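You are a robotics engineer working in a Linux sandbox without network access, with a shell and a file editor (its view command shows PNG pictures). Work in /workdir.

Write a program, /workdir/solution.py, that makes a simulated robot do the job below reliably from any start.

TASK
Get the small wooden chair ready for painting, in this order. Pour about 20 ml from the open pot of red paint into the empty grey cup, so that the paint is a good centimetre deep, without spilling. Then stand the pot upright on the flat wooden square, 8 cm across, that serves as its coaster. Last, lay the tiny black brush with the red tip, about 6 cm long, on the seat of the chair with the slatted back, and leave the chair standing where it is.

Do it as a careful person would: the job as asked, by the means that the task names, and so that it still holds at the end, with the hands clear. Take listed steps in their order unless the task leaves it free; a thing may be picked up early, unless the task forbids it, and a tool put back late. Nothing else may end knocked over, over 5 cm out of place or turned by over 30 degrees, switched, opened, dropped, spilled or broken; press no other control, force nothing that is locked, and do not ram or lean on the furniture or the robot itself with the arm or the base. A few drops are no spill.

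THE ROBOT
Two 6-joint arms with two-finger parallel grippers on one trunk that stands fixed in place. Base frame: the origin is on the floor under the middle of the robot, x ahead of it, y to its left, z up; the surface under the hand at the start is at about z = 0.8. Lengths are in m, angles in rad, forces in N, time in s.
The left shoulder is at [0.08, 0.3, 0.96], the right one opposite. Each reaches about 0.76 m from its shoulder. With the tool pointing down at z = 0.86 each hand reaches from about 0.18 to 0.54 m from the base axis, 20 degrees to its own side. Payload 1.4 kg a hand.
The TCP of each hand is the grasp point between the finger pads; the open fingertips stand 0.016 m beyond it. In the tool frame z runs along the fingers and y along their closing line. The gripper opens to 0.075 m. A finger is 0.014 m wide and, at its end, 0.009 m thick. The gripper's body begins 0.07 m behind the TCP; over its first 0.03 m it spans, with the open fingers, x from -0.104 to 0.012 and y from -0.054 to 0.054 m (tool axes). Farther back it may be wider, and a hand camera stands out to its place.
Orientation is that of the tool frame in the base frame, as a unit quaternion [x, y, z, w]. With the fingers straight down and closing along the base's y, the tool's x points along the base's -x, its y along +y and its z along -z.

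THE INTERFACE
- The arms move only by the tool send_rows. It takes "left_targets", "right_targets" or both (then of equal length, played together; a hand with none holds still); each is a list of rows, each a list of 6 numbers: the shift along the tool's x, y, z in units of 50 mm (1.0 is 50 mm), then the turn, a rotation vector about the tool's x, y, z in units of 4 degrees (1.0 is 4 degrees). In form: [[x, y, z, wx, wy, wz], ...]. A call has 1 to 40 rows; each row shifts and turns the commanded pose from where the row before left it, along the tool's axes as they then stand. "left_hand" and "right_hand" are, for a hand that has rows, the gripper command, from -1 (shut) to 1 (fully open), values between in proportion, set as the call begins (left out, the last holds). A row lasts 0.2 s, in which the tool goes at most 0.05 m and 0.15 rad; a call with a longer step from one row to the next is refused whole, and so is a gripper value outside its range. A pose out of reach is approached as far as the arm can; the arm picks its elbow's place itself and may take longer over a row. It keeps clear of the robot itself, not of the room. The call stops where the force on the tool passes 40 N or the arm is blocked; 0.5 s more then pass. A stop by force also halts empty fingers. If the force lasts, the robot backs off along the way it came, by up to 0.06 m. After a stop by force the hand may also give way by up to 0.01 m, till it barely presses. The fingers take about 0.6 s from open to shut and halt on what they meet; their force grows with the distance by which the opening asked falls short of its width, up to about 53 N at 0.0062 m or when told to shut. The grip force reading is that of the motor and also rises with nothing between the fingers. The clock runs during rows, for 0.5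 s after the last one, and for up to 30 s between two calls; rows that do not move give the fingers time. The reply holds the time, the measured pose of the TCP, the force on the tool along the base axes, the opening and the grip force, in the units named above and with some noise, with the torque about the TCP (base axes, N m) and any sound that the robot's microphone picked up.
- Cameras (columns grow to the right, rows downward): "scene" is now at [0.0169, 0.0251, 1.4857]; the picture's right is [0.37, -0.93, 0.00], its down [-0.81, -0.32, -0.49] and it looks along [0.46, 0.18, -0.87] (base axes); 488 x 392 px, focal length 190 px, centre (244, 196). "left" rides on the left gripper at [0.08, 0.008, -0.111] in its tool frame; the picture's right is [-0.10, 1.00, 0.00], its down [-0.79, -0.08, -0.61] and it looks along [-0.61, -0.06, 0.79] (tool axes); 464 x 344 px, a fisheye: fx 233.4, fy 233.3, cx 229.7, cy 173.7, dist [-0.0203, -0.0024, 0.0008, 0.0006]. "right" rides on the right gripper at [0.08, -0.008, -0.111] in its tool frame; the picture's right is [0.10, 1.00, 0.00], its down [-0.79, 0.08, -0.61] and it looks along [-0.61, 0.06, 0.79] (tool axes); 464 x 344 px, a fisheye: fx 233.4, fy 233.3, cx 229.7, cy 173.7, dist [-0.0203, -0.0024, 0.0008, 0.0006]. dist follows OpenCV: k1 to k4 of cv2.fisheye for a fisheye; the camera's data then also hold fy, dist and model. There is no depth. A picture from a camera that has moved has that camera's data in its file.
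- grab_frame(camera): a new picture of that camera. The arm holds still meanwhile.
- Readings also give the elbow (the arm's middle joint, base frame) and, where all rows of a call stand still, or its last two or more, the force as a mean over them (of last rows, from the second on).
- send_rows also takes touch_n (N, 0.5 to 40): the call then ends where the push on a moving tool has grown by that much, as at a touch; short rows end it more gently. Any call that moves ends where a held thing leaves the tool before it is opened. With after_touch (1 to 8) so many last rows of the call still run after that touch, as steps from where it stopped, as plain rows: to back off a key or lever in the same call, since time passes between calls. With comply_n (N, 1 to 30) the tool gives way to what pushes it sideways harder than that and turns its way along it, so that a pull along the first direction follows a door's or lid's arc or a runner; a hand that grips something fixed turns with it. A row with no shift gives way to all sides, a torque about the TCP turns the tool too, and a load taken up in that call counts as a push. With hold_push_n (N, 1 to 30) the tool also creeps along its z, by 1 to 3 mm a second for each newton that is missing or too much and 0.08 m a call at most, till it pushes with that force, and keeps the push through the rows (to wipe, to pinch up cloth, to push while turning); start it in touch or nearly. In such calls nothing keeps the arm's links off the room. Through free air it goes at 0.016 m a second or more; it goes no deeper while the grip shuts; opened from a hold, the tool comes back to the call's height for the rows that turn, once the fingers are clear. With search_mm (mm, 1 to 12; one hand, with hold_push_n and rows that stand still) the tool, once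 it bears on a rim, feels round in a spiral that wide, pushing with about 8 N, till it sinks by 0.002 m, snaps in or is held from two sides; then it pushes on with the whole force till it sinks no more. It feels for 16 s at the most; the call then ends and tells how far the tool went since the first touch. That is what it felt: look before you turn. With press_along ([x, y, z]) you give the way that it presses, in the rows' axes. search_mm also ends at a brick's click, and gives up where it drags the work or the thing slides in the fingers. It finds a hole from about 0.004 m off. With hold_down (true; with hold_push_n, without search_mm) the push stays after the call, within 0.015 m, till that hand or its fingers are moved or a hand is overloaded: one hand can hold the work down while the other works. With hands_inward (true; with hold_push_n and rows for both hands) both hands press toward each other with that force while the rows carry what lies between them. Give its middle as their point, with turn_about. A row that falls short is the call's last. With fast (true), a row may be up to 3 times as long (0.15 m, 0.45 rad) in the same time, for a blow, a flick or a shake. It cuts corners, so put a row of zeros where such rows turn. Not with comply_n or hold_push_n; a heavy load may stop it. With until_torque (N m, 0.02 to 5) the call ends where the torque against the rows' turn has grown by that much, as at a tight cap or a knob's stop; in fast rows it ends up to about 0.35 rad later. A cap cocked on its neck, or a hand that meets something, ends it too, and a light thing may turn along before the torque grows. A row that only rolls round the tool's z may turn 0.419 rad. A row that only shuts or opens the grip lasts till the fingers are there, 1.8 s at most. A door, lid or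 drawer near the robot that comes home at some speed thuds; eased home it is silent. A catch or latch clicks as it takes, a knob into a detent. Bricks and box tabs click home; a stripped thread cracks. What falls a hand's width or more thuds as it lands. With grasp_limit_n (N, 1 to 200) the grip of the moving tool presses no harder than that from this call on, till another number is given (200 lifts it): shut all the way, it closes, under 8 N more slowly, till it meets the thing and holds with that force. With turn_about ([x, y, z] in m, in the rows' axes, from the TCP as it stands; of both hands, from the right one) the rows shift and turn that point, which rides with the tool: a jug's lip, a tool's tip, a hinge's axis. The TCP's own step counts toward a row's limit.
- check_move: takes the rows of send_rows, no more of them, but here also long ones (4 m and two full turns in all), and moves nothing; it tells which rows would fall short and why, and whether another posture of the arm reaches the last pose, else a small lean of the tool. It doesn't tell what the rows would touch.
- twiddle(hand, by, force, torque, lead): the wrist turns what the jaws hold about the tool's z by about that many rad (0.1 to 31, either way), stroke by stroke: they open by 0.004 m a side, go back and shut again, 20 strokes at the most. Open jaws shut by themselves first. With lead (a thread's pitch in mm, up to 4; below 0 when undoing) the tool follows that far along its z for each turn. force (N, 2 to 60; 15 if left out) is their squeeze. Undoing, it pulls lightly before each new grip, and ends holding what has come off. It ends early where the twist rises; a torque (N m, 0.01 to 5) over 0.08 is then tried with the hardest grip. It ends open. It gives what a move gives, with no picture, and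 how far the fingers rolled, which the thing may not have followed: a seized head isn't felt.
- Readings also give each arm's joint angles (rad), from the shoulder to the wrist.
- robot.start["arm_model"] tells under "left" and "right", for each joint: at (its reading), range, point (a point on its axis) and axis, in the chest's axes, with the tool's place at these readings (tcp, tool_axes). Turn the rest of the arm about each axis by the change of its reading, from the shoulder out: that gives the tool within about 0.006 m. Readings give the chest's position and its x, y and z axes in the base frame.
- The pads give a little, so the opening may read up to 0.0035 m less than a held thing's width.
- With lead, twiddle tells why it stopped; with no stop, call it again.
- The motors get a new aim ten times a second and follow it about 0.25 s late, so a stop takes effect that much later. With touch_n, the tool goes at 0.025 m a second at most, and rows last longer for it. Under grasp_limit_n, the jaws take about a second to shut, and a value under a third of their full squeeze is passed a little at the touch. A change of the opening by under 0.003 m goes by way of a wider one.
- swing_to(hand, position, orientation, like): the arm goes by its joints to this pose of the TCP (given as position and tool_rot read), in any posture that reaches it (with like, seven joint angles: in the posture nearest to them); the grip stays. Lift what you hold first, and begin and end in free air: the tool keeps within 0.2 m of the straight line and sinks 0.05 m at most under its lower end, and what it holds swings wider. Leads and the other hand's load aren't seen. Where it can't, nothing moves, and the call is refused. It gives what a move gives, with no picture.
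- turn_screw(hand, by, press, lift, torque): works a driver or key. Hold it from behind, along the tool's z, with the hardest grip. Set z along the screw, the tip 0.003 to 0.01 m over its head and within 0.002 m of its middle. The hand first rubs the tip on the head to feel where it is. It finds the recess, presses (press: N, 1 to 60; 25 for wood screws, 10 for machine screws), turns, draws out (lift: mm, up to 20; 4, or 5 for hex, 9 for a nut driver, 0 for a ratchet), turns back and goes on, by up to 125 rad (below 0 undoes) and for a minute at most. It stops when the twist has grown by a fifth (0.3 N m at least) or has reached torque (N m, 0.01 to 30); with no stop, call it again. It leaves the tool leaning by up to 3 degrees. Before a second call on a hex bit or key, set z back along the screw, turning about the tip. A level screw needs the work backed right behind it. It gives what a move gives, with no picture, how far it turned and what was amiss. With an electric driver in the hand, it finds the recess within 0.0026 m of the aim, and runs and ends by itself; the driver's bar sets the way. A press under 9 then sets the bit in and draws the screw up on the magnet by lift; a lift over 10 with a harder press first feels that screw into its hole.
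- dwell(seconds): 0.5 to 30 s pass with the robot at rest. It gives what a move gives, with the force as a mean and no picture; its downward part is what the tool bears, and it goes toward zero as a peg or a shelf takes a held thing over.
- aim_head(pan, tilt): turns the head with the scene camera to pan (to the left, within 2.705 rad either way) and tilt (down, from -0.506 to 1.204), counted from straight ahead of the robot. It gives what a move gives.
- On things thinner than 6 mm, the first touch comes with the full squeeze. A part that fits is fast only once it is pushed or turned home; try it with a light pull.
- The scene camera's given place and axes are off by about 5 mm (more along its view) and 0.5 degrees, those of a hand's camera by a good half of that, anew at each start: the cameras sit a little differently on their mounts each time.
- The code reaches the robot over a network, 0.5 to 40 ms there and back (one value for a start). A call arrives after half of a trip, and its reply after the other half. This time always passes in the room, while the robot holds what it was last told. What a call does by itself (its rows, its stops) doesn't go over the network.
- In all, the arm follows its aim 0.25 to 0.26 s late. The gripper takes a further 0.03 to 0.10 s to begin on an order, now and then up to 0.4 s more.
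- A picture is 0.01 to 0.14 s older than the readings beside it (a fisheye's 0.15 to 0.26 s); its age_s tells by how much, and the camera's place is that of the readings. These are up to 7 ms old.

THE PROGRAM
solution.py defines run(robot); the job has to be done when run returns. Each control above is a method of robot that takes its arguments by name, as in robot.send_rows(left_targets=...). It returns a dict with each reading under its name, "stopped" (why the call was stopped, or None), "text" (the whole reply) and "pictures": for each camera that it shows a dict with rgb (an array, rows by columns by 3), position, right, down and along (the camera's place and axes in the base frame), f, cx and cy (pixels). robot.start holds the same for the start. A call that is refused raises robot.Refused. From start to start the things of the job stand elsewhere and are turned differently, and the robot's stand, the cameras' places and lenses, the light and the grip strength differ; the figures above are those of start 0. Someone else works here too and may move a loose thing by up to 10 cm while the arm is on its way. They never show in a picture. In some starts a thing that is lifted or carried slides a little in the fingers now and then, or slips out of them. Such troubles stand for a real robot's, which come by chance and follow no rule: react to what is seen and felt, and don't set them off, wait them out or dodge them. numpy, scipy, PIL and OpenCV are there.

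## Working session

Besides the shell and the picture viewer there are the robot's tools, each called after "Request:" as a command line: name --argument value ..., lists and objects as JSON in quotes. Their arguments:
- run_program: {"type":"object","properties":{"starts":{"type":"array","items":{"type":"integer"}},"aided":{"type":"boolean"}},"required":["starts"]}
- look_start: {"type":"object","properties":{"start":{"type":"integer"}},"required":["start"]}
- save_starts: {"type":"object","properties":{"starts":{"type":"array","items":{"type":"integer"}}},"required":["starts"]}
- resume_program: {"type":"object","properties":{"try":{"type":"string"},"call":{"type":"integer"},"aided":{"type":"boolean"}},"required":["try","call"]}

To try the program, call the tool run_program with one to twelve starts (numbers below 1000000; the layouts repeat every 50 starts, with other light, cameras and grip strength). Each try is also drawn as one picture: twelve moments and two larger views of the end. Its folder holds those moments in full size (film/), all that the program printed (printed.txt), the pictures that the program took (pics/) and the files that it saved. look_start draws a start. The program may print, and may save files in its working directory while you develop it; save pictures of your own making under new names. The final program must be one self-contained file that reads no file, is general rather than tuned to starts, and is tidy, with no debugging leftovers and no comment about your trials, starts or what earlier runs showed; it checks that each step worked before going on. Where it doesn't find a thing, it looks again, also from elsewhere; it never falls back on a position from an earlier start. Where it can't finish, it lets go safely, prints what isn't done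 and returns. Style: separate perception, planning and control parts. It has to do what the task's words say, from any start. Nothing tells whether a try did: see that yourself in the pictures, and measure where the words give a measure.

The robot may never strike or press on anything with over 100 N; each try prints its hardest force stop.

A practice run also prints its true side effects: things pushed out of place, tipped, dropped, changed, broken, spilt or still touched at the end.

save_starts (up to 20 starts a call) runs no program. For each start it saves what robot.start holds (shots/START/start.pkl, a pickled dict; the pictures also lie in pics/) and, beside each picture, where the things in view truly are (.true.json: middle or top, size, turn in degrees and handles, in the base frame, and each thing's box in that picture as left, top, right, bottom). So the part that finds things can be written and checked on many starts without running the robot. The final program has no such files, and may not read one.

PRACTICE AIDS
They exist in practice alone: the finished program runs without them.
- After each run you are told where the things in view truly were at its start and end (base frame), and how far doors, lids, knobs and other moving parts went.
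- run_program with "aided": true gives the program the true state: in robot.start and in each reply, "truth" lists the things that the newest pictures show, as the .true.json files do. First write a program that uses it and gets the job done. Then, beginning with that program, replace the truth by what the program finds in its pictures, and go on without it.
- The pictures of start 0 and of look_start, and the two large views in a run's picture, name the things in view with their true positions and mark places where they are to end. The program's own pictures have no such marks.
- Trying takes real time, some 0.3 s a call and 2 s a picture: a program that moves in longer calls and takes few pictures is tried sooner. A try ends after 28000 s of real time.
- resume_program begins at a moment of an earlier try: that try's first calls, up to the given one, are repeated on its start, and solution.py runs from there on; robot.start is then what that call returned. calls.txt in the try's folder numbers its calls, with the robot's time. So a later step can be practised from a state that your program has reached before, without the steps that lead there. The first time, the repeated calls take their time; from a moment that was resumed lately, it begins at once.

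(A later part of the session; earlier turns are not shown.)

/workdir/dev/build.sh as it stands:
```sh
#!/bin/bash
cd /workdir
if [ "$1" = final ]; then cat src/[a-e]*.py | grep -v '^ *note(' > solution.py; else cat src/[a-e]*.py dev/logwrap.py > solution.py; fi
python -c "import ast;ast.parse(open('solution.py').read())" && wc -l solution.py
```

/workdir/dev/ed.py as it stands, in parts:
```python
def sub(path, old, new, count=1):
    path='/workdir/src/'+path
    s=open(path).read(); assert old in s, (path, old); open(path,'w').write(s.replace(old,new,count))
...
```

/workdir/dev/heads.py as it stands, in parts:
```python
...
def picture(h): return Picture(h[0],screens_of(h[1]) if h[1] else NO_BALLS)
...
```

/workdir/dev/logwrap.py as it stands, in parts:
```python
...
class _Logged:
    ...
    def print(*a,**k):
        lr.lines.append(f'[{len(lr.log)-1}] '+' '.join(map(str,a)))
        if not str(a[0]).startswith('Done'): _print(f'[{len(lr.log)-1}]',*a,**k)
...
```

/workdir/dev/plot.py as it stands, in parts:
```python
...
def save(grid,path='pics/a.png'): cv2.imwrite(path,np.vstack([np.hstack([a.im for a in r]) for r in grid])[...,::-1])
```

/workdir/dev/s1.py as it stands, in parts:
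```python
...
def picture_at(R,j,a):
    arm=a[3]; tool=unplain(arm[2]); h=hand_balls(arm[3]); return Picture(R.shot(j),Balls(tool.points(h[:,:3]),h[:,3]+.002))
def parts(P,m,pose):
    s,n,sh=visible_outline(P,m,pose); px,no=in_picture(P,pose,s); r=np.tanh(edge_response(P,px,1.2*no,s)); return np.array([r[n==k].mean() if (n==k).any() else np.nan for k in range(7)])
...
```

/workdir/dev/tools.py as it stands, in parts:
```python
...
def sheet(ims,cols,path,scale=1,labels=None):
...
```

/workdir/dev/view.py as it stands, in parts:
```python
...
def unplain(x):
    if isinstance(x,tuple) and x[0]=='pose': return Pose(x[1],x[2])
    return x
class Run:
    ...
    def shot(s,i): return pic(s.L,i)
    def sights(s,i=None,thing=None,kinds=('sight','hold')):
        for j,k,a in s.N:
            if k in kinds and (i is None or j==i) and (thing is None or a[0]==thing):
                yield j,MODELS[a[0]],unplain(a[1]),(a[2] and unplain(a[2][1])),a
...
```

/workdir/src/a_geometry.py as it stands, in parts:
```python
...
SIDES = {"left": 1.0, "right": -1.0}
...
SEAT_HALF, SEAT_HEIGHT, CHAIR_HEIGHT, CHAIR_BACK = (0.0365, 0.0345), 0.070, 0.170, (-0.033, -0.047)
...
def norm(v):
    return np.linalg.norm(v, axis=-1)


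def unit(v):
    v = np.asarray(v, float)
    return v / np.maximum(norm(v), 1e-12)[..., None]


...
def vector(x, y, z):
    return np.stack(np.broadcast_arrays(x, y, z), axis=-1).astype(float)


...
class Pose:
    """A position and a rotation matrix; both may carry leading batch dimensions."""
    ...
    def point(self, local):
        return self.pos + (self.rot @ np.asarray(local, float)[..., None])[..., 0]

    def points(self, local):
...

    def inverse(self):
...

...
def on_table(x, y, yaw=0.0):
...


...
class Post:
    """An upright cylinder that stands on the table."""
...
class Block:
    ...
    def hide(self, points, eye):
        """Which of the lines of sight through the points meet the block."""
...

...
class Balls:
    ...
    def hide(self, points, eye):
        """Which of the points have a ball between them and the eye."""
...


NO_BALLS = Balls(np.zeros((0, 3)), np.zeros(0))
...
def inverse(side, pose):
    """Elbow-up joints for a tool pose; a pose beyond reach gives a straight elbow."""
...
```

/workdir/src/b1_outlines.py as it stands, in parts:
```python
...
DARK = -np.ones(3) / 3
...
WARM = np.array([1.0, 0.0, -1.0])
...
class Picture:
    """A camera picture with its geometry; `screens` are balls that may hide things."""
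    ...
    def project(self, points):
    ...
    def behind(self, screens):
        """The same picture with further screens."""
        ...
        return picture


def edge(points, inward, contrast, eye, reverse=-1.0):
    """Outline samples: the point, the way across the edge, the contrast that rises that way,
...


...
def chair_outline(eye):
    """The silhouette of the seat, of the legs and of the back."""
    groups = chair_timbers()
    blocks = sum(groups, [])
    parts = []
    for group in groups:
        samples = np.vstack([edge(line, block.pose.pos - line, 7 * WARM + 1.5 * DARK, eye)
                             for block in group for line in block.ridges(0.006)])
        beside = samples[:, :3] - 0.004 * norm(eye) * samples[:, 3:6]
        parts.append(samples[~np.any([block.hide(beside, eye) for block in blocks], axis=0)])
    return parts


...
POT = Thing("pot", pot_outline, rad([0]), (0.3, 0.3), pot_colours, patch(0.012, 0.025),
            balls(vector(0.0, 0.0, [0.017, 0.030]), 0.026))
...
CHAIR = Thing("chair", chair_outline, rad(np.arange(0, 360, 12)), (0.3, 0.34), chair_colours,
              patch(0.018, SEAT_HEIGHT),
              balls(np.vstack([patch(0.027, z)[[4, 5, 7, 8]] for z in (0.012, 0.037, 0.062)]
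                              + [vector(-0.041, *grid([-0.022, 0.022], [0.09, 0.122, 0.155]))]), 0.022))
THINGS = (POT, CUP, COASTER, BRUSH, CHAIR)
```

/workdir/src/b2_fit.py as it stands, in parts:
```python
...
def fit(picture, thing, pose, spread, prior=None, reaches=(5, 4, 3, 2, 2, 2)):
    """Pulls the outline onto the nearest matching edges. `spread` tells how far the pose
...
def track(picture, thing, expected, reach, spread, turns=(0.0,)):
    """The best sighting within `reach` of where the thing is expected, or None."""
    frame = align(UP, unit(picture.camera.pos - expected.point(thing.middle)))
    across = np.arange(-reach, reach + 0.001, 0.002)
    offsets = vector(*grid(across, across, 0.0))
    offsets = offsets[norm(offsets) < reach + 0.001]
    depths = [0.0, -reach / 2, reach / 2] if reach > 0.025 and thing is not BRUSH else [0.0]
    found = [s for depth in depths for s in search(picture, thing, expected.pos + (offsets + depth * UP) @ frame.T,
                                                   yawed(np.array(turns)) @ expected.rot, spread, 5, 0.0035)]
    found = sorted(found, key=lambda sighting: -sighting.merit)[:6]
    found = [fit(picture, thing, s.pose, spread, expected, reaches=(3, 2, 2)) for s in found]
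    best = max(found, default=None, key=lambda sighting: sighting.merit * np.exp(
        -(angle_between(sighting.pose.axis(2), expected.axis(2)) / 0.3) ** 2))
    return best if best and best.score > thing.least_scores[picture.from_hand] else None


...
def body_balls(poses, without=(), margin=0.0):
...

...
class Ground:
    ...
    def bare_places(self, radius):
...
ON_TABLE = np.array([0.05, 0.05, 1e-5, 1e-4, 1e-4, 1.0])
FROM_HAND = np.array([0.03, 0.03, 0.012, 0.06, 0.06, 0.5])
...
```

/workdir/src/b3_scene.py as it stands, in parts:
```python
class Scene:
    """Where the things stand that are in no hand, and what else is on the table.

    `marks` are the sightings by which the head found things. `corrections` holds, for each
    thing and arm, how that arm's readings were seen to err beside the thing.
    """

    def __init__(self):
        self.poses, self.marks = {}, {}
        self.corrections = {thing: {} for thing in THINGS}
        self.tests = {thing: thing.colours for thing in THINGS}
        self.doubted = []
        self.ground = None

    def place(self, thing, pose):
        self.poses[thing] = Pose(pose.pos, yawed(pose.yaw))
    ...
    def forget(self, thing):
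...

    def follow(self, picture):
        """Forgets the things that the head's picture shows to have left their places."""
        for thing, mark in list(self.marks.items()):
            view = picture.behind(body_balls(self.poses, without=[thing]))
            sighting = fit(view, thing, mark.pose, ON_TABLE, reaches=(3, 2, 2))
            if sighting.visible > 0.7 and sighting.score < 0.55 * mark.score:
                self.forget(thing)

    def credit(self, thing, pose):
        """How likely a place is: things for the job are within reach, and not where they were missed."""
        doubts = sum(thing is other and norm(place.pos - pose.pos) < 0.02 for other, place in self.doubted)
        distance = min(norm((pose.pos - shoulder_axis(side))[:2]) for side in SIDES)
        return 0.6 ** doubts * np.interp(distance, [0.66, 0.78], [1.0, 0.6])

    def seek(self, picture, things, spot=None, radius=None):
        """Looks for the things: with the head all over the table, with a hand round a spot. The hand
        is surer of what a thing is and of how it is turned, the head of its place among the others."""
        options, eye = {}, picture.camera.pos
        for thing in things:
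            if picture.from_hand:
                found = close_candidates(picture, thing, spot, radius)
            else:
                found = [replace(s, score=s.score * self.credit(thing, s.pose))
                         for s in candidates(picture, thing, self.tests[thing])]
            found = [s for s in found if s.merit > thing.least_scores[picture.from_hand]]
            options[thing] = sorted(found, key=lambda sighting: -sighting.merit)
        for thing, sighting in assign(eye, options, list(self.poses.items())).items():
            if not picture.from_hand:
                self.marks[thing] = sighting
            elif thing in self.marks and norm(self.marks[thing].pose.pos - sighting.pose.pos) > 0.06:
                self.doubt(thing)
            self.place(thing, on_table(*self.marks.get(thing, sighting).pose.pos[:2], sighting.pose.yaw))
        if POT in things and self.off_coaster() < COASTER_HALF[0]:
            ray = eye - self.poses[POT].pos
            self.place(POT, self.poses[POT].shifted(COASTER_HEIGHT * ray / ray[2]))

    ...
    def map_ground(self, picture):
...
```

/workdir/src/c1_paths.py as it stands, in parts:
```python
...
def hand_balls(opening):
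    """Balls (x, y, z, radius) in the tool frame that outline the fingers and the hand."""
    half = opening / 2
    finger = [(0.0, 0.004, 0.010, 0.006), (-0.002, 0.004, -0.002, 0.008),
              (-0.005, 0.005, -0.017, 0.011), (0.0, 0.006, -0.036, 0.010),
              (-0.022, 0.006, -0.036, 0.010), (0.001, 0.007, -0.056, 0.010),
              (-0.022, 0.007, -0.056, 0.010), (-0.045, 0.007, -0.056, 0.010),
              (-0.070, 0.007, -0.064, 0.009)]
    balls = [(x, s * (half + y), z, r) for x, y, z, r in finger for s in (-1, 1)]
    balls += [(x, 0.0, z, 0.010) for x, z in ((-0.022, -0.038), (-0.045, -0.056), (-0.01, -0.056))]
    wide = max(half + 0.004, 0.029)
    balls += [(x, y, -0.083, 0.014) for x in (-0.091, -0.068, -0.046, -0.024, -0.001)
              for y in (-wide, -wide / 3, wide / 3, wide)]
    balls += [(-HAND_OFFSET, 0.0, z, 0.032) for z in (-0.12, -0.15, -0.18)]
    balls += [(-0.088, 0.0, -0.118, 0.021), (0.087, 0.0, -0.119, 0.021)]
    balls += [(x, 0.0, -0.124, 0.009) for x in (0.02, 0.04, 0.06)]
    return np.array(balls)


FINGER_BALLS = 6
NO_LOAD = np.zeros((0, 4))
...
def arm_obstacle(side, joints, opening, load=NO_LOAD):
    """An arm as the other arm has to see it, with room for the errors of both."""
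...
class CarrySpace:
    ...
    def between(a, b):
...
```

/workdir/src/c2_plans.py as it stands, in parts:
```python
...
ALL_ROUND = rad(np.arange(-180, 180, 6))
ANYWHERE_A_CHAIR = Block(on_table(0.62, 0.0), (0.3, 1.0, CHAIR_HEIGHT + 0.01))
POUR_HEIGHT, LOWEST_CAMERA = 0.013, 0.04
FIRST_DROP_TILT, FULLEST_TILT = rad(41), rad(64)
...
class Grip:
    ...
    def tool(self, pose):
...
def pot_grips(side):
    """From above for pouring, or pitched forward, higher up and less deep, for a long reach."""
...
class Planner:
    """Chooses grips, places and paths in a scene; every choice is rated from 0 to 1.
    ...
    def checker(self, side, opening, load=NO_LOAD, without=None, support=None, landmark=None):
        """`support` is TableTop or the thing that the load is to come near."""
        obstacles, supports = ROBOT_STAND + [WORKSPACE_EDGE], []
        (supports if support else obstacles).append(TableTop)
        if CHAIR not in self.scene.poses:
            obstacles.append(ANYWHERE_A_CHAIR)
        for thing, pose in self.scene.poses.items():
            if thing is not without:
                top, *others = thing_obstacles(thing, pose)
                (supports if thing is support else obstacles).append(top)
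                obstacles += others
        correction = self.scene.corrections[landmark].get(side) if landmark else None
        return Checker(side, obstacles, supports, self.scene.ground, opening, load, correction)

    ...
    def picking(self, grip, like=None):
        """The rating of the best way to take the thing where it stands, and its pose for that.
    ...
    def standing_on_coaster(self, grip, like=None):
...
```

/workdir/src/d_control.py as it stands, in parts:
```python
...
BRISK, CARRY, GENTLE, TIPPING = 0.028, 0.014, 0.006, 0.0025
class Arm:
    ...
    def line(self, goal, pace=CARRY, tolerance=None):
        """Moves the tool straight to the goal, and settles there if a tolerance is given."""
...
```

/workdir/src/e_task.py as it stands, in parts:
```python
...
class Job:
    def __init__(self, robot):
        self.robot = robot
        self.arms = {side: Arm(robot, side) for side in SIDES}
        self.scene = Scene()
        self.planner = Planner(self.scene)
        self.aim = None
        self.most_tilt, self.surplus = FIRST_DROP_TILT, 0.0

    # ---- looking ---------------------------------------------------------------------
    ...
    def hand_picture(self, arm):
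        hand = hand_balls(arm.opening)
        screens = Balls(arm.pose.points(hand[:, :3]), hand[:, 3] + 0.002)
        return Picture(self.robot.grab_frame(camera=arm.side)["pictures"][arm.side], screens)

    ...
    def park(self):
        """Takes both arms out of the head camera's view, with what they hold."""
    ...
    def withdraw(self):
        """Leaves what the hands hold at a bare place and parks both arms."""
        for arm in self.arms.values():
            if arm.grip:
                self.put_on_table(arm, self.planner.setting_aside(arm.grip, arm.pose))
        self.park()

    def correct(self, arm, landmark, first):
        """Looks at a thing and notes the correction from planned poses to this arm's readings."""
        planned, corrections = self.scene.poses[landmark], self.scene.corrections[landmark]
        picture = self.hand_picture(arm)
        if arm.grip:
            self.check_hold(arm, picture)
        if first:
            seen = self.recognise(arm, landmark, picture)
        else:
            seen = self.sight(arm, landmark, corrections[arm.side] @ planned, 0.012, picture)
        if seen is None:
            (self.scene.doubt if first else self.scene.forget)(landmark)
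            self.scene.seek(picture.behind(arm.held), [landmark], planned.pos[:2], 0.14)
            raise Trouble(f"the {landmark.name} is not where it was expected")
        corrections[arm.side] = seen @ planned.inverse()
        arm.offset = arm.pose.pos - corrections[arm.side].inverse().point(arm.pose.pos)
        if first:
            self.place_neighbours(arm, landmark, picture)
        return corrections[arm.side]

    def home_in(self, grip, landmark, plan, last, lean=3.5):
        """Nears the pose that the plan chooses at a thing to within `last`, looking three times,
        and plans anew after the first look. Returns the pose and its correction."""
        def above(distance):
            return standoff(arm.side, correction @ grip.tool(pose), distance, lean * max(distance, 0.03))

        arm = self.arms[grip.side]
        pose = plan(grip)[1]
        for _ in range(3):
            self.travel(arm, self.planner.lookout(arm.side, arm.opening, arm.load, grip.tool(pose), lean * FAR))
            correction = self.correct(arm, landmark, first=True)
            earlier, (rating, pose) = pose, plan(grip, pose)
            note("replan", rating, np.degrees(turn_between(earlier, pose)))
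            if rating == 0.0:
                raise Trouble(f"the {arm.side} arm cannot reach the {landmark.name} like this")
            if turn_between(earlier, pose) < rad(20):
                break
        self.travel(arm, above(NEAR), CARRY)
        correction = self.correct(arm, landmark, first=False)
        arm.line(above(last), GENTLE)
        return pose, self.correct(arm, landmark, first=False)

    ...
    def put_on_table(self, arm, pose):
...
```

```bash
cd /workdir && cat dev/view.py | head -70; python -m dev.full 019_start1:214,216,218 2>&1 | tail -5
```

```text
from dev.lib import *
def unplain(x):
    if isinstance(x,tuple) and x[0]=='pose': return Pose(x[1],x[2])
    return x
class Run:
    def __init__(s,name):
        s.name=name; s.L=logpics(name); s.N=pickle.load(open(f'runs/{name}/notes.pkl','rb'))
    def shot(s,i): return pic(s.L,i)
    def sights(s,i=None,thing=None,kinds=('sight','hold')):
        for j,k,a in s.N:
            if k in kinds and (i is None or j==i) and (thing is None or a[0]==thing):
                yield j,MODELS[a[0]],unplain(a[1]),(a[2] and unplain(a[2][1])),a
    def truth(s,i,name):
        for n,k,r in s.L[i::-1]:
            for t in r.get('truth',[]):
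                if t['name']==NAMES[name]: return t
    def tile(s,i,r=70,out=320,marks=True,centre=None):
        S=list(s.sights(i)); sh=s.shot(i)
        if not S: return crop(sh['rgb'],230,150,r*1.5,out)[::-1,::-1].copy()
        items=[(m,p or e) for _,m,e,p,_ in S[::-1]]
        c=np.mean([p.point(m.middle) for m,p in items],0) if centre is None else centre
        return overlay(sh,items if marks else [],c,r,out)[::-1,::-1].copy()
if __name__=='__main__':
    R=Run(sys.argv[1]); idx=[int(x) for x in sys.argv[2].split(',')]; r=int(sys.argv[3]) if len(sys.argv)>3 else 70
    sheet([R.tile(abs(i),r,marks=i>0) for i in idx],4,'pics/a.png',labels=idx)
                          ~~~^^^^^^^
  File "/workdir/tools.py", line 37, in pic
    def pic(L,i): return list(L[i][2]['pictures'].values())[0]
                         ~~~~~~~~~~~~~~~~~~~~~~~~~~~~~~~~~~^^^
IndexError: list index out of range
```

```bash
cd /workdir && python -m dev.full 019_start1:215,217,219,-219 2>&1 | tail -5; cat dev/full.py; tail -30 runs/019_start1/notes.txt | cut -c1-150; tail -12 runs/019_start1/calls.txt | cut -c1-200
```

```text
from dev.view import *
tiles=[];lab=[]
for spec in sys.argv[1:]:
    name,idx=spec.split(':'); R=Run(name)
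    for i in map(int,idx.split(',')):
        sh=R.shot(abs(i)); im=sh['rgb'].copy(); P=Picture(sh)
        for j,m,e,p,a in (R.sights(i) if i>0 else []):
            s,_,_=visible_outline(P,m,p or e)
            for u in P.project((p or e).points(s[::2,:3])): cv2.circle(im,(int(round(u[0])),int(round(u[1]))),0,(0,255,0) if p else (255,255,0),-1)
        if im.shape[0]==344: im=im[::-1,::-1][70:,80:-80]
        tiles.append(cv2.resize(im,(320,288),interpolation=cv2.INTER_LINEAR)); lab.append(f'{name[-2:]} {i}')
sheet(tiles,4,'pics/a.png',labels=lab)
[310] travel 45. 31.1 56.3
[313] travel 45. 30.7 30.7
[314] scene cup[459.,77.,-9.] coaster[626.,-129.,-44.] pot[626.,-129.,12.] chair[566.,170.,124.]
[314] fetch brush left pitch 41 lean 7 stop None
[314] travel 45. 64.5 64.5
[317] sight chair 0.48 vis 0.88 d[14.6,-1.9,4.] r[-0.5,-1.8,-0.5] w3.2
[317] sight cup 0.66 vis 0.86 d[0.2,-0.1,-1.7] r[-0.8,1.1,-0.] w3.2
[317] replan 0.6 0.
[317] travel 45. 33.1 33.1
[319] sight chair 0.39 vis 0.76 d[-1.6,3.6,-0.1] r[-0.3,-0.5,0.4] w3.2
[321] sight chair NONE w3.2
[321] Trying again: the chair is not where it was expected.
[322] travel 45. -102.6 -102.6
[322] Trying again: the way leads out of the left arm's reach.
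[323] travel 45. -102.6 -102.6
[323] Trying again: the way leads out of the left arm's reach.
[324] travel 45. -103.5 -102.6
[324] Trying again: the way leads out of the left arm's reach.
[325] travel 45. -103.2 -102.6
[325] Trying again: the way leads out of the left arm's reach.
[326] travel 45. -103. -102.6
[326] Trying again: the way leads out of the left arm's reach.
[327] travel 45. -102.7 -102.6
[327] Trying again: the way leads out of the left arm's reach.
[328] travel 45. -102.6 -102.6
[328] Trying again: the way leads out of the left arm's reach.
[329] travel 45. -102.6 -102.6
[329] Trying again: the way leads out of the left arm's reach.
[330] Not done: laying the brush on the chair.
cpu 430
319 1045.8 s grab_frame
320 1049.8 s send_rows
321 1049.8 s grab_frame
322 1081.9 s send_rows
323 1084.9 s send_rows
324 1088.1 s send_rows
325 1091.1 s send_rows
326 1093.7 s send_rows
327 1096.4 s send_rows
328 1099.2 s send_rows
329 1101.8 s send_rows
330 1104.4 s send_rows
```

View /workdir/pics/a.png

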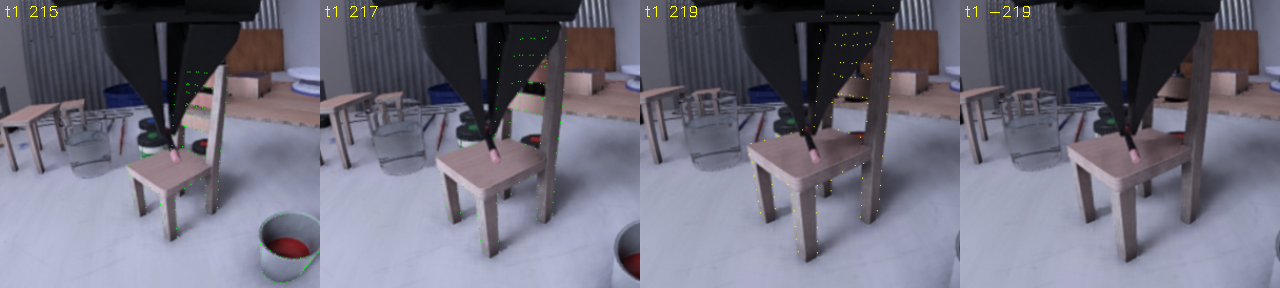

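```bash
cd /workdir && cat > dev/m1.py <<'E'
from dev.view import *
tiles=[]
for name,i in [('019_start1',219),('019_start1',191),('019_start1',88),('019_start1',26)]:
    R=Run(name); sh=R.shot(i); a=next(R.sights(i))[4][3]; tool=unplain(a[2]); w=a[3]
    h=hand_balls(w); B=Balls(tool.points(h[:,:3]),h[:,3]+.002) if len(sys.argv)<2 else finger_screens(tool,w)
    P=Picture(sh); u,v=np.meshgrid(np.arange(464),np.arange(344)); f=(np.stack([u,v],-1)-P.centre)/P.focal; th=norm(f); t=th.copy()
    for _ in range(5): t=th/np.polyval([*P.lens[::-1],1.],t**2)
    d=np.concatenate([unit(f)*np.sin(t)[...,None],np.cos(t)[...,None]],-1)@P.camera.rot.T
    m=B.hide(P.camera.pos+d,P.camera.pos); im=np.clip(sh['rgb']*1.5,0,255).astype(np.uint8); im[m^ndimage.binary_erosion(m)]=(0,255,0)
    tiles.append(cv2.resize(im[::-1,::-1][:240,60:-60],(516,360)))
sheet(tiles,2,'pics/a.png')
E
python -m dev.m1
```

```text
(no output)
```

View /workdir/pics/a.png

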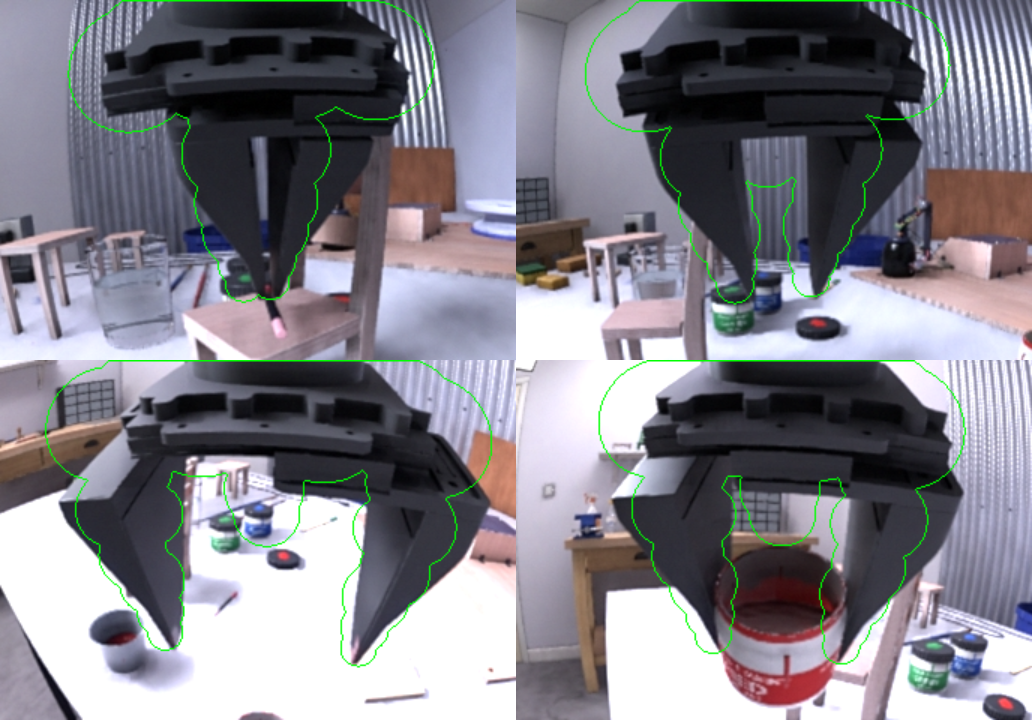

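```bash
cd /workdir && cat > dev/x.py <<'E'
from dev.view import *
pts={('019_start1',219):[(372,140),(175,138),(393,133),(268,297),(320,225),(215,225)],('019_start1',191):[(920-516,138),(648-516,140),(870-516,215),(690-516,215)],('019_start1',88):[(62,145),(490,148),(110,225),(425,235)],('019_start1',26):[(610-516,135),(962-516,130)]}
for (name,i),uv in pts.items():
    R=Run(name); sh=R.shot(i); a=next(R.sights(i))[4][3]; tool=unplain(a[2]); w=a[3]; P=Picture(sh)
    for u,v in uv:
        p=np.array([463-(u/1.5+60),343-v/1.5]); f=(p-P.centre)/P.focal; th=norm(f); t=th
        for _ in range(5): t=th/np.polyval([*P.lens[::-1],1.],t**2)
        d=np.append(unit(f)*np.sin(t),np.cos(t))@P.camera.rot.T@tool.rot; c=tool.inverse().point(P.camera.pos)
        print(a[1],round(w*500,1),[np.round(1000*(c+d*(x-c[0])/d[0]))[1:] for x in(.012,.007,0.,-.02)])
E
python -m dev.x
```

```text
left 1.6 [array([-28., -66.]), array([-30., -63.]), array([-34., -58.]), array([-44., -45.])]
left 1.6 [array([ 19., -69.]), array([ 20., -66.]), array([ 21., -61.]), array([ 25., -49.])]
left 1.6 [array([-33., -68.]), array([-36., -65.]), array([-40., -61.]), array([-52., -48.])]
left 1.6 [array([-3.,  3.]), array([-4., 12.]), array([-5., 24.]), array([-8., 58.])]
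left 1.6 [array([-18., -36.]), array([-20., -30.]), array([-22., -22.]), array([-30.,   0.])]
left 1.6 [array([ 13., -39.]), array([ 13., -34.]), array([ 14., -26.]), array([15., -5.])]
left 12.0 [array([-37., -67.]), array([-40., -64.]), array([-44., -59.]), array([-57., -46.])]
left 12.0 [array([ 29., -70.]), array([ 31., -67.]), array([ 33., -62.]), array([ 40., -50.])]
left 12.0 [array([-28., -39.]), array([-31., -34.]), array([-34., -26.]), array([-45.,  -5.])]
left 12.0 [array([ 24., -44.]), array([ 25., -39.]), array([ 27., -32.]), array([ 32., -12.])]
right 37.4 [array([ 54., -65.]), array([ 58., -62.]), array([ 64., -57.]), array([ 82., -44.])]
right 37.4 [array([-58., -73.]), array([-61., -70.]), array([-67., -66.]), array([-81., -55.])]
right 37.4 [array([ 48., -33.]), array([ 52., -27.]), array([ 58., -19.]), array([74.,  5.])]
right 37.4 [array([-51., -39.]), array([-54., -33.]), array([-59., -26.]), array([-71.,  -5.])]
right 23.1 [array([ 41., -68.]), array([ 45., -65.]), array([ 50., -60.]), array([ 65., -47.])]
right 23.1 [array([-44., -75.]), array([-46., -72.]), array([-50., -68.]), array([-61., -58.])]
```

```bash
cd /workdir && cat dev/ed.py && cat > dev/x.py <<'E'
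from dev.ed import *
sub('src/c1_paths.py','''              (-0.005, 0.005, -0.017, 0.011), (0.0, 0.006, -0.036, 0.010),
              (-0.022, 0.006, -0.036, 0.010), (0.001, 0.007, -0.056, 0.010),
              (-0.022, 0.007, -0.056, 0.010), (-0.045, 0.007, -0.056, 0.010),
              (-0.070, 0.007, -0.064, 0.009)]''','''              (-0.005, 0.005, -0.017, 0.011), (0.001, 0.007, -0.035, 0.010),
              (-0.022, 0.006, -0.036, 0.010), (0.003, 0.008, -0.052, 0.011),
              (-0.022, 0.008, -0.056, 0.010), (-0.045, 0.008, -0.056, 0.010),
              (-0.070, 0.008, -0.064, 0.009), (0.005, 0.010, -0.068, 0.010)]''')
sub('src/c1_paths.py','''FINGER_BALLS = 6''','''def hand_screens(tool, opening):
    """The hand as it may hide things from its camera, whose place on it is not quite known."""
    hand = hand_balls(opening)
    doubt = np.interp(hand[:, 2], [-0.05, 0.0], [0.003, 0.0])
    return Balls(tool.points(hand[:, :3] + vector(0.0, doubt * np.sign(hand[:, 1]), 0.0)), hand[:, 3] + doubt + 0.002)


FINGER_BALLS = 6''')
sub('src/e_task.py','''        hand = hand_balls(arm.opening)
        screens = Balls(arm.pose.points(hand[:, :3]), hand[:, 3] + 0.002)
''','''        screens = hand_screens(arm.pose, arm.opening)
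''')
sub('src/b2_fit.py','''    return best if best and best.score > thing.least_scores[picture.from_hand] else None''','''    least = thing.least_scores[picture.from_hand] * np.interp(reach, [0.012, 0.024], [0.8, 1.0])
    return best if best and best.score > least else None''')
between('src/b3_scene.py','    def follow(self, picture):','    def credit(','''    def follow(self, picture):
        """Forgets the things that the head's picture shows to have left their places,
        and marks those that it has not seen where they now are."""
        for thing, pose in list(self.poses.items()):
            view, mark = picture.behind(body_balls(self.poses, without=[thing])), self.marks.get(thing)
            if mark:
                sighting = fit(view, thing, mark.pose, ON_TABLE, reaches=(3, 2, 2))
                if sighting.visible > 0.7 and sighting.score < 0.55 * mark.score:
                    self.forget(thing)
            else:
                sighting = track(view, thing, pose, 0.024, ON_TABLE)
                if sighting and sighting.visible > 0.9:
                    self.marks[thing] = sighting
                    self.place(thing, Pose(vector(*sighting.pose.pos[:2], pose.pos[2]), pose.rot))

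''')
sub('src/b3_scene.py','''        self.ground = None
''','''        self.ground = None
        self.chair_range = Block(on_table(0.62, 0.0), (0.3, 1.0, CHAIR_HEIGHT + 0.01))
''')
sub('src/b3_scene.py','''    thing and arm, how that arm's readings were seen to err beside the thing.
''','''    thing and arm, how that arm's readings were seen to err beside the thing. `chair_range`
    is the space to keep out of while the chair's place is not known.
''')
sub('src/b3_scene.py','''sighting.pose.yaw))
        if POT in things''','''sighting.pose.yaw))
            if thing is CHAIR and picture.from_hand:
                self.chair_range = Post(sighting.pose.pos, 0.18, CHAIR_HEIGHT + 0.01)
        if POT in things''')
sub('src/c2_plans.py','''ANYWHERE_A_CHAIR = Block(on_table(0.62, 0.0), (0.3, 1.0, CHAIR_HEIGHT + 0.01))
''','')
sub('src/c2_plans.py','obstacles.append(ANYWHERE_A_CHAIR)','obstacles.append(self.scene.chair_range)')
sub('src/e_task.py','''            if arm.grip:
                self.put_on_table(arm, self.planner.setting_aside''','''            if arm.grip:
                if CHAIR not in self.scene.poses:
                    self.park()
                self.put_on_table(arm, self.planner.setting_aside''')
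sub('src/e_task.py','''    def correct(self, arm, landmark, first):
        """Looks at a thing and notes the correction from planned poses to this arm's readings."""''','''    def correct(self, arm, landmark, first=False, needed=True):
        """Looks at a thing and notes the correction from planned poses to this arm's readings."""''')
sub('src/e_task.py','''        if seen is None:
            (self.scene.doubt if first''','''        if seen is None and not needed:
            return corrections[arm.side]
        if seen is None:
            (self.scene.doubt if first''')
sub('src/e_task.py','''        correction = self.correct(arm, landmark, first=False)
        arm.line(above(last), GENTLE)
        return pose, self.correct(arm, landmark, first=False)''','''        correction = self.correct(arm, landmark)
        arm.line(above(last), GENTLE)
        needed = self.missed_at_last_look[landmark] < 2
        self.missed_at_last_look[landmark] += 1
        correction = self.correct(arm, landmark, needed=needed)
        self.missed_at_last_look[landmark] = 0
        return pose, correction''')
sub('src/e_task.py','''        and plans anew after the first look. Returns the pose and its correction."""''','''        and plans anew after the first look. Returns the pose and its correction. Where the last
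        look has failed twice after good ones, the view from there is poor and may be done without."""''')
sub('src/e_task.py','''        self.aim = None
''','''        self.aim = None
        self.missed_at_last_look = dict.fromkeys(THINGS, 0)
''')
E
python -m dev.x && dev/build.sh && sed -i 's/finger_screens/hand_screens/' dev/m1.py && python -m dev.m1 1; cat dev/lib.py | head -40; cat dev/s1.py
```

```text
def sub(path, old, new, count=1):
    path='/workdir/src/'+path
    s=open(path).read(); assert old in s, (path, old); open(path,'w').write(s.replace(old,new,count))
def between(path, start, end, new):
    path='/workdir/src/'+path
    s=open(path).read(); a=s.index(start); b=s.index(end,a+1) if end else len(s); open(path,'w').write(s[:a]+new+s[b:])
from tools import *
import sys,time,glob
for f in sorted(glob.glob('/workdir/src/[a-e]*.py')): exec(compile(open(f).read(),f,'exec'))
NAMES={'pot':'pot of red paint','cup':'paint mixing cup','coaster':'seat blank','brush':'stubby brush','chair':'small wooden chair'}
MODELS={m.name:m for m in (POT,CUP,COASTER,BRUSH,CHAIR)}
def tpose(T,n):
    t=T.get(NAMES[n])
    if t is None: return None
    p=on_table(t['centre'][0],t['centre'][1],rad(t['yaw']))
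    return p@Pose(np.zeros(3),yawed(np.pi/2))@Pose(np.array([.007,0,0])) if n=='chair' else p
def overlay(shot,items,centre=None,r=50,out=300,pic=None):
    pic=pic or Picture(shot)
    c=pic.project(items[0][1].point(items[0][0].middle) if centre is None else centre)
    im=crop(shot['rgb'],c[0],c[1],r,out).copy(); k=out/(2*r)
    for (m,pose),col in zip(items,[(0,255,0),(0,160,255),(255,255,0),(255,0,255),(0,255,255)]*3):
        s,_,_=visible_outline(pic,m,pose)
        if len(s):
            for u in (pic.project(pose.points(s[:,:3]))-c)*k+out/2: cv2.circle(im,(int(round(u[0])),int(round(u[1]))),1,col,-1)
    return im
np.set_printoptions(precision=3,suppress=True,linewidth=170)
from dev.view import *
def picture_at(R,j,a):
    arm=a[3]; tool=unplain(arm[2]); h=hand_balls(arm[3]); return Picture(R.shot(j),Balls(tool.points(h[:,:3]),h[:,3]+.002))
def parts(P,m,pose):
    s,n,sh=visible_outline(P,m,pose); px,no=in_picture(P,pose,s); r=np.tanh(edge_response(P,px,1.2*no,s)); return np.array([r[n==k].mean() if (n==k).any() else np.nan for k in range(7)])
if __name__=='__main__':
  tiles=[];lab=[]
  POT.least_score=0
  for name,idx in [('010_start19',[9,106,125,144,167,169,171,190]),('010_start18',[107,114,118,139]),('010_start12',[110]),('010_start16',[71]),('010_start13',[73,13])]:
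    R=Run(name)
    for i in idx:
        for j,m,e,p,a in R.sights(i,'pot'):
            P=picture_at(R,j,a); s=track(P,POT,e,.036,FROM_HAND); print(name,j,round(s.score,2),parts(P,POT,s.pose))
            tiles.append(overlay(R.shot(j),[(m,s.pose)],None,50,320)[::-1,::-1].copy()); lab.append(f'{name[-2:]} {j}')
  sheet(tiles,4,'pics/a.png',labels=lab)Traceback (most recent call last):
  File "<frozen runpy>", line 203, in _run_module_as_main
  File "<frozen runpy>", line 88, in _run_code
  File "/workdir/dev/x.py", line 2, in <module>
    sub('src/c1_paths.py','''              (-0.005, 0.005, -0.017, 0.011), (0.0, 0.006, -0.036, 0.010),
    ~~~^^^^^^^^^^^^^^^^^^^^^^^^^^^^^^^^^^^^^^^^^^^^^^^^^^^^^^^^^^^^^^^^^^^^^^^^^^^^^^^^^^^^^^^^^^^^^^^^
                  (-0.022, 0.006, -0.036, 0.010), (0.001, 0.007, -0.056, 0.010),
                  ^^^^^^^^^^^^^^^^^^^^^^^^^^^^^^^^^^^^^^^^^^^^^^^^^^^^^^^^^^^^^^
    ...<3 lines>...
                  (-0.022, 0.008, -0.056, 0.010), (-0.045, 0.008, -0.056, 0.010),
                  ^^^^^^^^^^^^^^^^^^^^^^^^^^^^^^^^^^^^^^^^^^^^^^^^^^^^^^^^^^^^^^^
                  (-0.070, 0.008, -0.064, 0.009), (0.005, 0.010, -0.068, 0.010)]''')
                  ^^^^^^^^^^^^^^^^^^^^^^^^^^^^^^^^^^^^^^^^^^^^^^^^^^^^^^^^^^^^^^^^^^
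  File "/workdir/dev/ed.py", line 3, in sub
    s=open(path).read(); assert old in s, (path, old); open(path,'w').write(s.replace(old,new,count))
      ~~~~^^^^^^
FileNotFoundError: [Errno 2] No such file or directory: '/workdir/src/src/c1_paths.py'
```

View /workdir/pics/a.png

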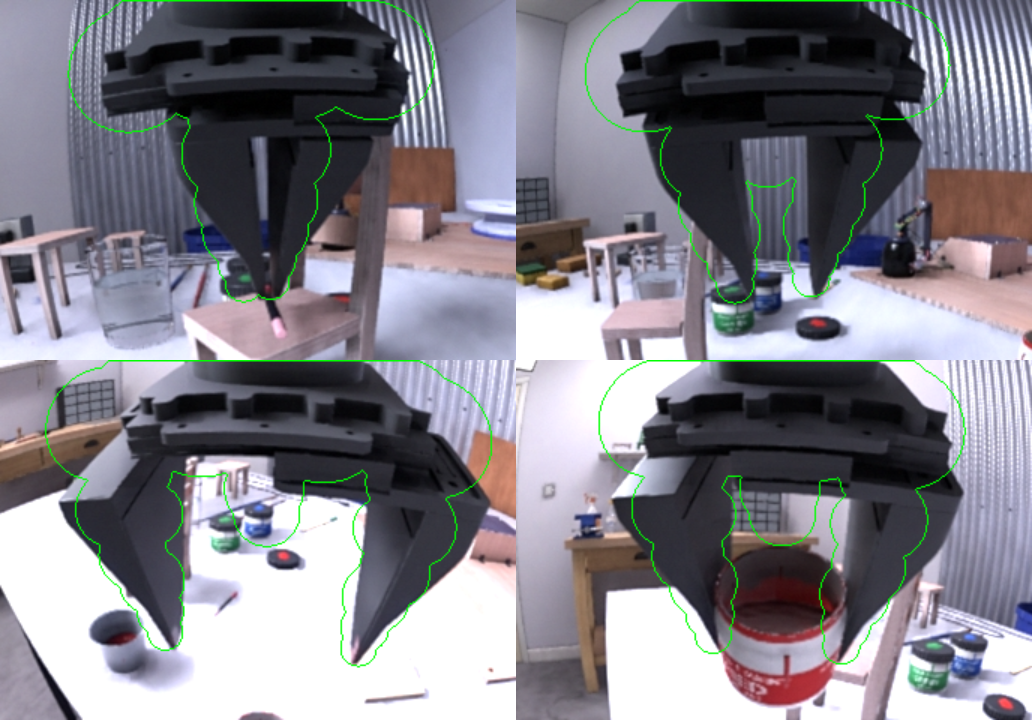

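```bash
cd /workdir && sed -i "s#'src/#'#g" dev/x.py && python -m dev.x && dev/build.sh && sed -i 's/finger_screens/hand_screens/' dev/m1.py && sed -i 's/h=hand_balls(arm\[3\]); return Picture(R.shot(j),Balls(tool.points(h\[:,:3\]),h\[:,3\]+.002))/return Picture(R.shot(j),hand_screens(tool,arm[3]))/' dev/s1.py && python -m dev.m1 1 && cat > dev/x.py <<'E'
from dev.s1 import *
R=Run('019_start1')
for i in (215,217,219,236):
    for j,m,e,p,a in R.sights(i,'chair'):
        P=picture_at(R,j,a); s=track(P,m,e,.012,FROM_HAND); print(j,s and (round(s.score,2),round(s.visible,2),parts(P,m,s.pose)[:3]))
E
python -m dev.x; python -c "
from PIL import Image; im=Image.open('/workdir/pics/a.png'); im.resize((im.width*2//3,im.height*2//3)).save('/workdir/pics/a.png')"
```

```text
1999 solution.py
215 (np.float64(0.45), np.float64(0.73), array([0.502, 0.485, 0.379]))
217 (np.float64(0.41), np.float64(0.67), array([0.483, 0.45 , 0.305]))
219 None
236 None
```

View /workdir/pics/a.png

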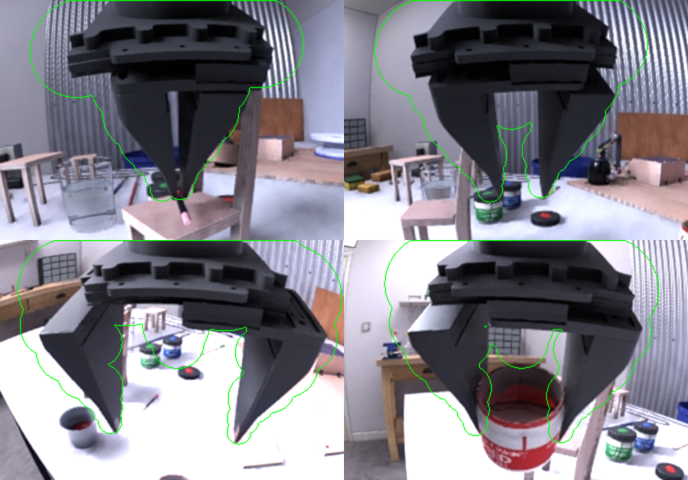

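```bash
cd /workdir && cat > dev/x.py <<'E'
from dev.s1 import *
CHAIR.least_scores=(0,0)
import glob
for d in sorted(glob.glob('runs/01[59]*')+glob.glob('runs/011*')+glob.glob('runs/010*')):
  R=Run(d[5:]); out=[]
  for j,m,e,p,a in list(R.sights(None,'chair'))[:12]:
    if a[3][4] is None or a[3][4][2]!='brush': continue
    P=picture_at(R,j,a); s=track(P,m,p or e,.012,FROM_HAND); out.append(f'{j} {s.score:.2f} v{s.visible:.1f} {np.round(parts(P,m,s.pose)[:3],2)}')
  print(d[5:],' | '.join(out[:3]))
E
python -m dev.x
```

```text
010_start12 137 0.54 v1.0 [0.73 0.51 0.43] | 139 0.54 v1.0 [0.67 0.56 0.41] | 141 0.57 v1.0 [0.67 0.58 0.48]
010_start13 
010_start16 97 0.60 v1.0 [0.67 0.49 0.65] | 99 0.58 v1.0 [0.67 0.49 0.6 ] | 101 0.55 v0.9 [0.66 0.45 0.54]
010_start18 168 0.59 v1.0 [0.63 0.46 0.68] | 170 0.60 v0.9 [0.63 0.53 0.67] | 172 0.58 v0.8 [0.62 0.55 0.58]
010_start19 214 0.57 v1.0 [0.7  0.56 0.46] | 216 0.52 v1.0 [0.68 0.53 0.37] | 218 0.51 v0.9 [0.68 0.57 0.33]
011_start10 95 0.53 v1.0 [0.71 0.47 0.45] | 97 0.57 v0.9 [0.78 0.5  0.47] | 99 0.52 v0.9 [0.75 0.49 0.38]
011_start13 106 0.67 v1.0 [0.75 0.63 0.62] | 108 0.58 v1.0 [0.74 0.45 0.57] | 110 0.52 v0.9 [0.69 0.36 0.55]
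011_start14 
011_start17 163 0.65 v1.0 [0.73 0.56 0.68] | 165 0.63 v1.0 [0.7  0.53 0.66] | 167 0.63 v1.0 [0.65 0.55 0.69]
015_start1 
015_start13 174 0.66 v1.0 [0.74 0.63 0.61] | 176 0.57 v0.9 [0.72 0.45 0.57] | 178 0.52 v0.9 [0.69 0.37 0.53]
015_start14 216 0.52 v1.0 [0.57 0.45 0.55] | 262 0.06 v1.0 [0.12 0.   0.1 ] | 275 0.46 v1.0 [0.48 0.53 0.37]
015_start15 183 0.53 v1.0 [0.63 0.47 0.52] | 185 0.54 v0.9 [0.65 0.47 0.5 ] | 187 0.50 v0.9 [0.61 0.41 0.51]
019_start0 173 0.55 v1.0 [0.63 0.52 0.49] | 175 0.53 v0.9 [0.57 0.49 0.53] | 177 0.50 v0.8 [0.54 0.51 0.45]
019_start1 215 0.45 v0.7 [0.51 0.48 0.37] | 217 0.41 v0.7 [0.48 0.45 0.3 ] | 219 0.26 v0.6 [0.41 0.45 0.07]
019_start14 176 0.43 v0.9 [0.54 0.4  0.37] | 178 0.44 v0.8 [0.5  0.39 0.43] | 180 0.41 v0.6 [0.57 0.38 0.3 ]
019_start2 134 0.58 v1.0 [0.72 0.52 0.52] | 136 0.52 v1.0 [0.67 0.46 0.44] | 138 0.50 v0.9 [0.68 0.45 0.41]
```

```bash
cd /workdir && cat > dev/y.py <<'E'
from dev.ed import *
sub('b1_outlines.py','''    """The silhouette of the seat, of the legs and of the back."""''','''    """The silhouette of the seat, of the legs and of the back. From low down, the back
    stands against whatever is behind the table, which may be more brown than it is."""''')
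sub('b1_outlines.py','''    for group in groups:
        samples = np.vstack([edge(line, block.pose.pos - line, 7 * WARM + 1.5 * DARK, eye)''','''    for group, reverse in zip(groups, (-1.0, -1.0, 0.4 if eye[2] < 0.25 else -1.0)):
        samples = np.vstack([edge(line, block.pose.pos - line, 7 * WARM + 1.5 * DARK, eye, reverse)''')
E
python -m dev.y; python -m dev.x | grep 019
cat > dev/x.py <<'E'
from dev.s1 import *
R=Run('019_start1'); L=R.L
def head(j):
    rd=next(r for n,k,r in L[j::-1] if 'left_position' in r); sc=NO_BALLS
    for s in SIDES:
        t=Pose(np.array(rd[f'{s}_position']),Rotation.from_quat(rd[f'{s}_tool_rot']).as_matrix()); sc=sc+arm_obstacle(s,inverse(s,t),.075)
    return Picture(pic(L,j),sc)
for j,k,a in R.N:
    if k=='scene' and j in(85,120,157):
        for refit in (0,1):
            S=Scene(); S.poses={MODELS[n]:unplain(p) for n,p in a[0].items()}; P=head(j)
            if refit: S.follow(P)
            S.map_ground(P); pl=Planner(S)
            print(j,refit,S.poses[POT].pos,[m.name for m in S.marks],[(round(float(pl.picking(g)[0]),2),round(float(pl.standing_on_coaster(g)[0]),2)) for g in list(pot_grips('right'))[2::2]],len(S.ground.bare_places(.045)))
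E
python -m dev.x
```

```text
019_start0 173 0.55 v1.0 [0.63 0.52 0.49] | 175 0.53 v0.9 [0.57 0.49 0.53] | 177 0.51 v0.8 [0.57 0.51 0.44]
019_start1 215 0.50 v0.7 [0.51 0.48 0.5 ] | 217 0.47 v0.7 [0.48 0.45 0.48] | 219 0.40 v0.6 [0.41 0.45 0.34]
019_start14 176 0.45 v0.9 [0.54 0.4  0.43] | 178 0.45 v0.8 [0.5  0.39 0.47] | 180 0.42 v0.6 [0.57 0.38 0.35]
019_start2 134 0.58 v1.0 [0.72 0.52 0.52] | 136 0.52 v1.0 [0.67 0.46 0.46] | 138 0.51 v0.9 [0.68 0.45 0.42]
85 0 [ 0.47 -0.09  0.8 ] [] [(0.69, 0.0), (0.54, 0.46), (0.29, 0.94), (0.29, 0.93)] 99
85 1 [ 0.463 -0.096  0.8  ] ['cup', 'coaster', 'brush', 'chair', 'pot'] [(0.56, 0.0), (0.42, 0.46), (0.29, 0.94), (0.29, 0.93)] 99
120 0 [ 0.53 -0.24  0.8 ] [] [(0.65, 0.0), (0.53, 0.48), (0.29, 0.96), (0.29, 0.93)] 94
120 1 [ 0.52  -0.242  0.8  ] ['cup', 'coaster', 'brush', 'chair', 'pot'] [(0.54, 0.0), (0.29, 0.48), (0.29, 0.96), (0.29, 0.93)] 94
157 0 [ 0.47 -0.15  0.8 ] [] [(0.72, 0.0), (0.72, 0.48), (0.72, 0.96), (0.7, 0.93)] 99
157 1 [ 0.46  -0.158  0.8  ] ['cup', 'coaster', 'brush', 'chair', 'pot'] [(0.9, 0.0), (0.85, 0.48), (0.94, 0.96), (0.83, 0.93)] 99
```

```bash
cd /workdir && cat >> dev/x.py <<'E'
tiles=[]
for j,k,a in R.N:
    if k=='scene' and j in(85,120):
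        S=Scene(); S.poses={MODELS[n]:unplain(p) for n,p in a[0].items()}; P=head(j); S.follow(P); S.map_ground(P); G=S.ground
        im=cv2.resize(pic(L,j)['rgb'],None,fx=4,fy=4,interpolation=cv2.INTER_CUBIC); hh=(G.field==0).sum(2)
        for c,h in zip(G.cells[hh>0],hh[hh>0]):
            u=(P.project(c)+.5)*4; cv2.circle(im,(int(u[0]),int(u[1])),2,(0,255,0) if h<5 else (255,0,255),-1)
        tiles.append(im[600:1200,650:1450])
sheet(tiles,2,'pics/a.png')
E
python -m dev.x >/dev/null
```

```text
(no output)
```

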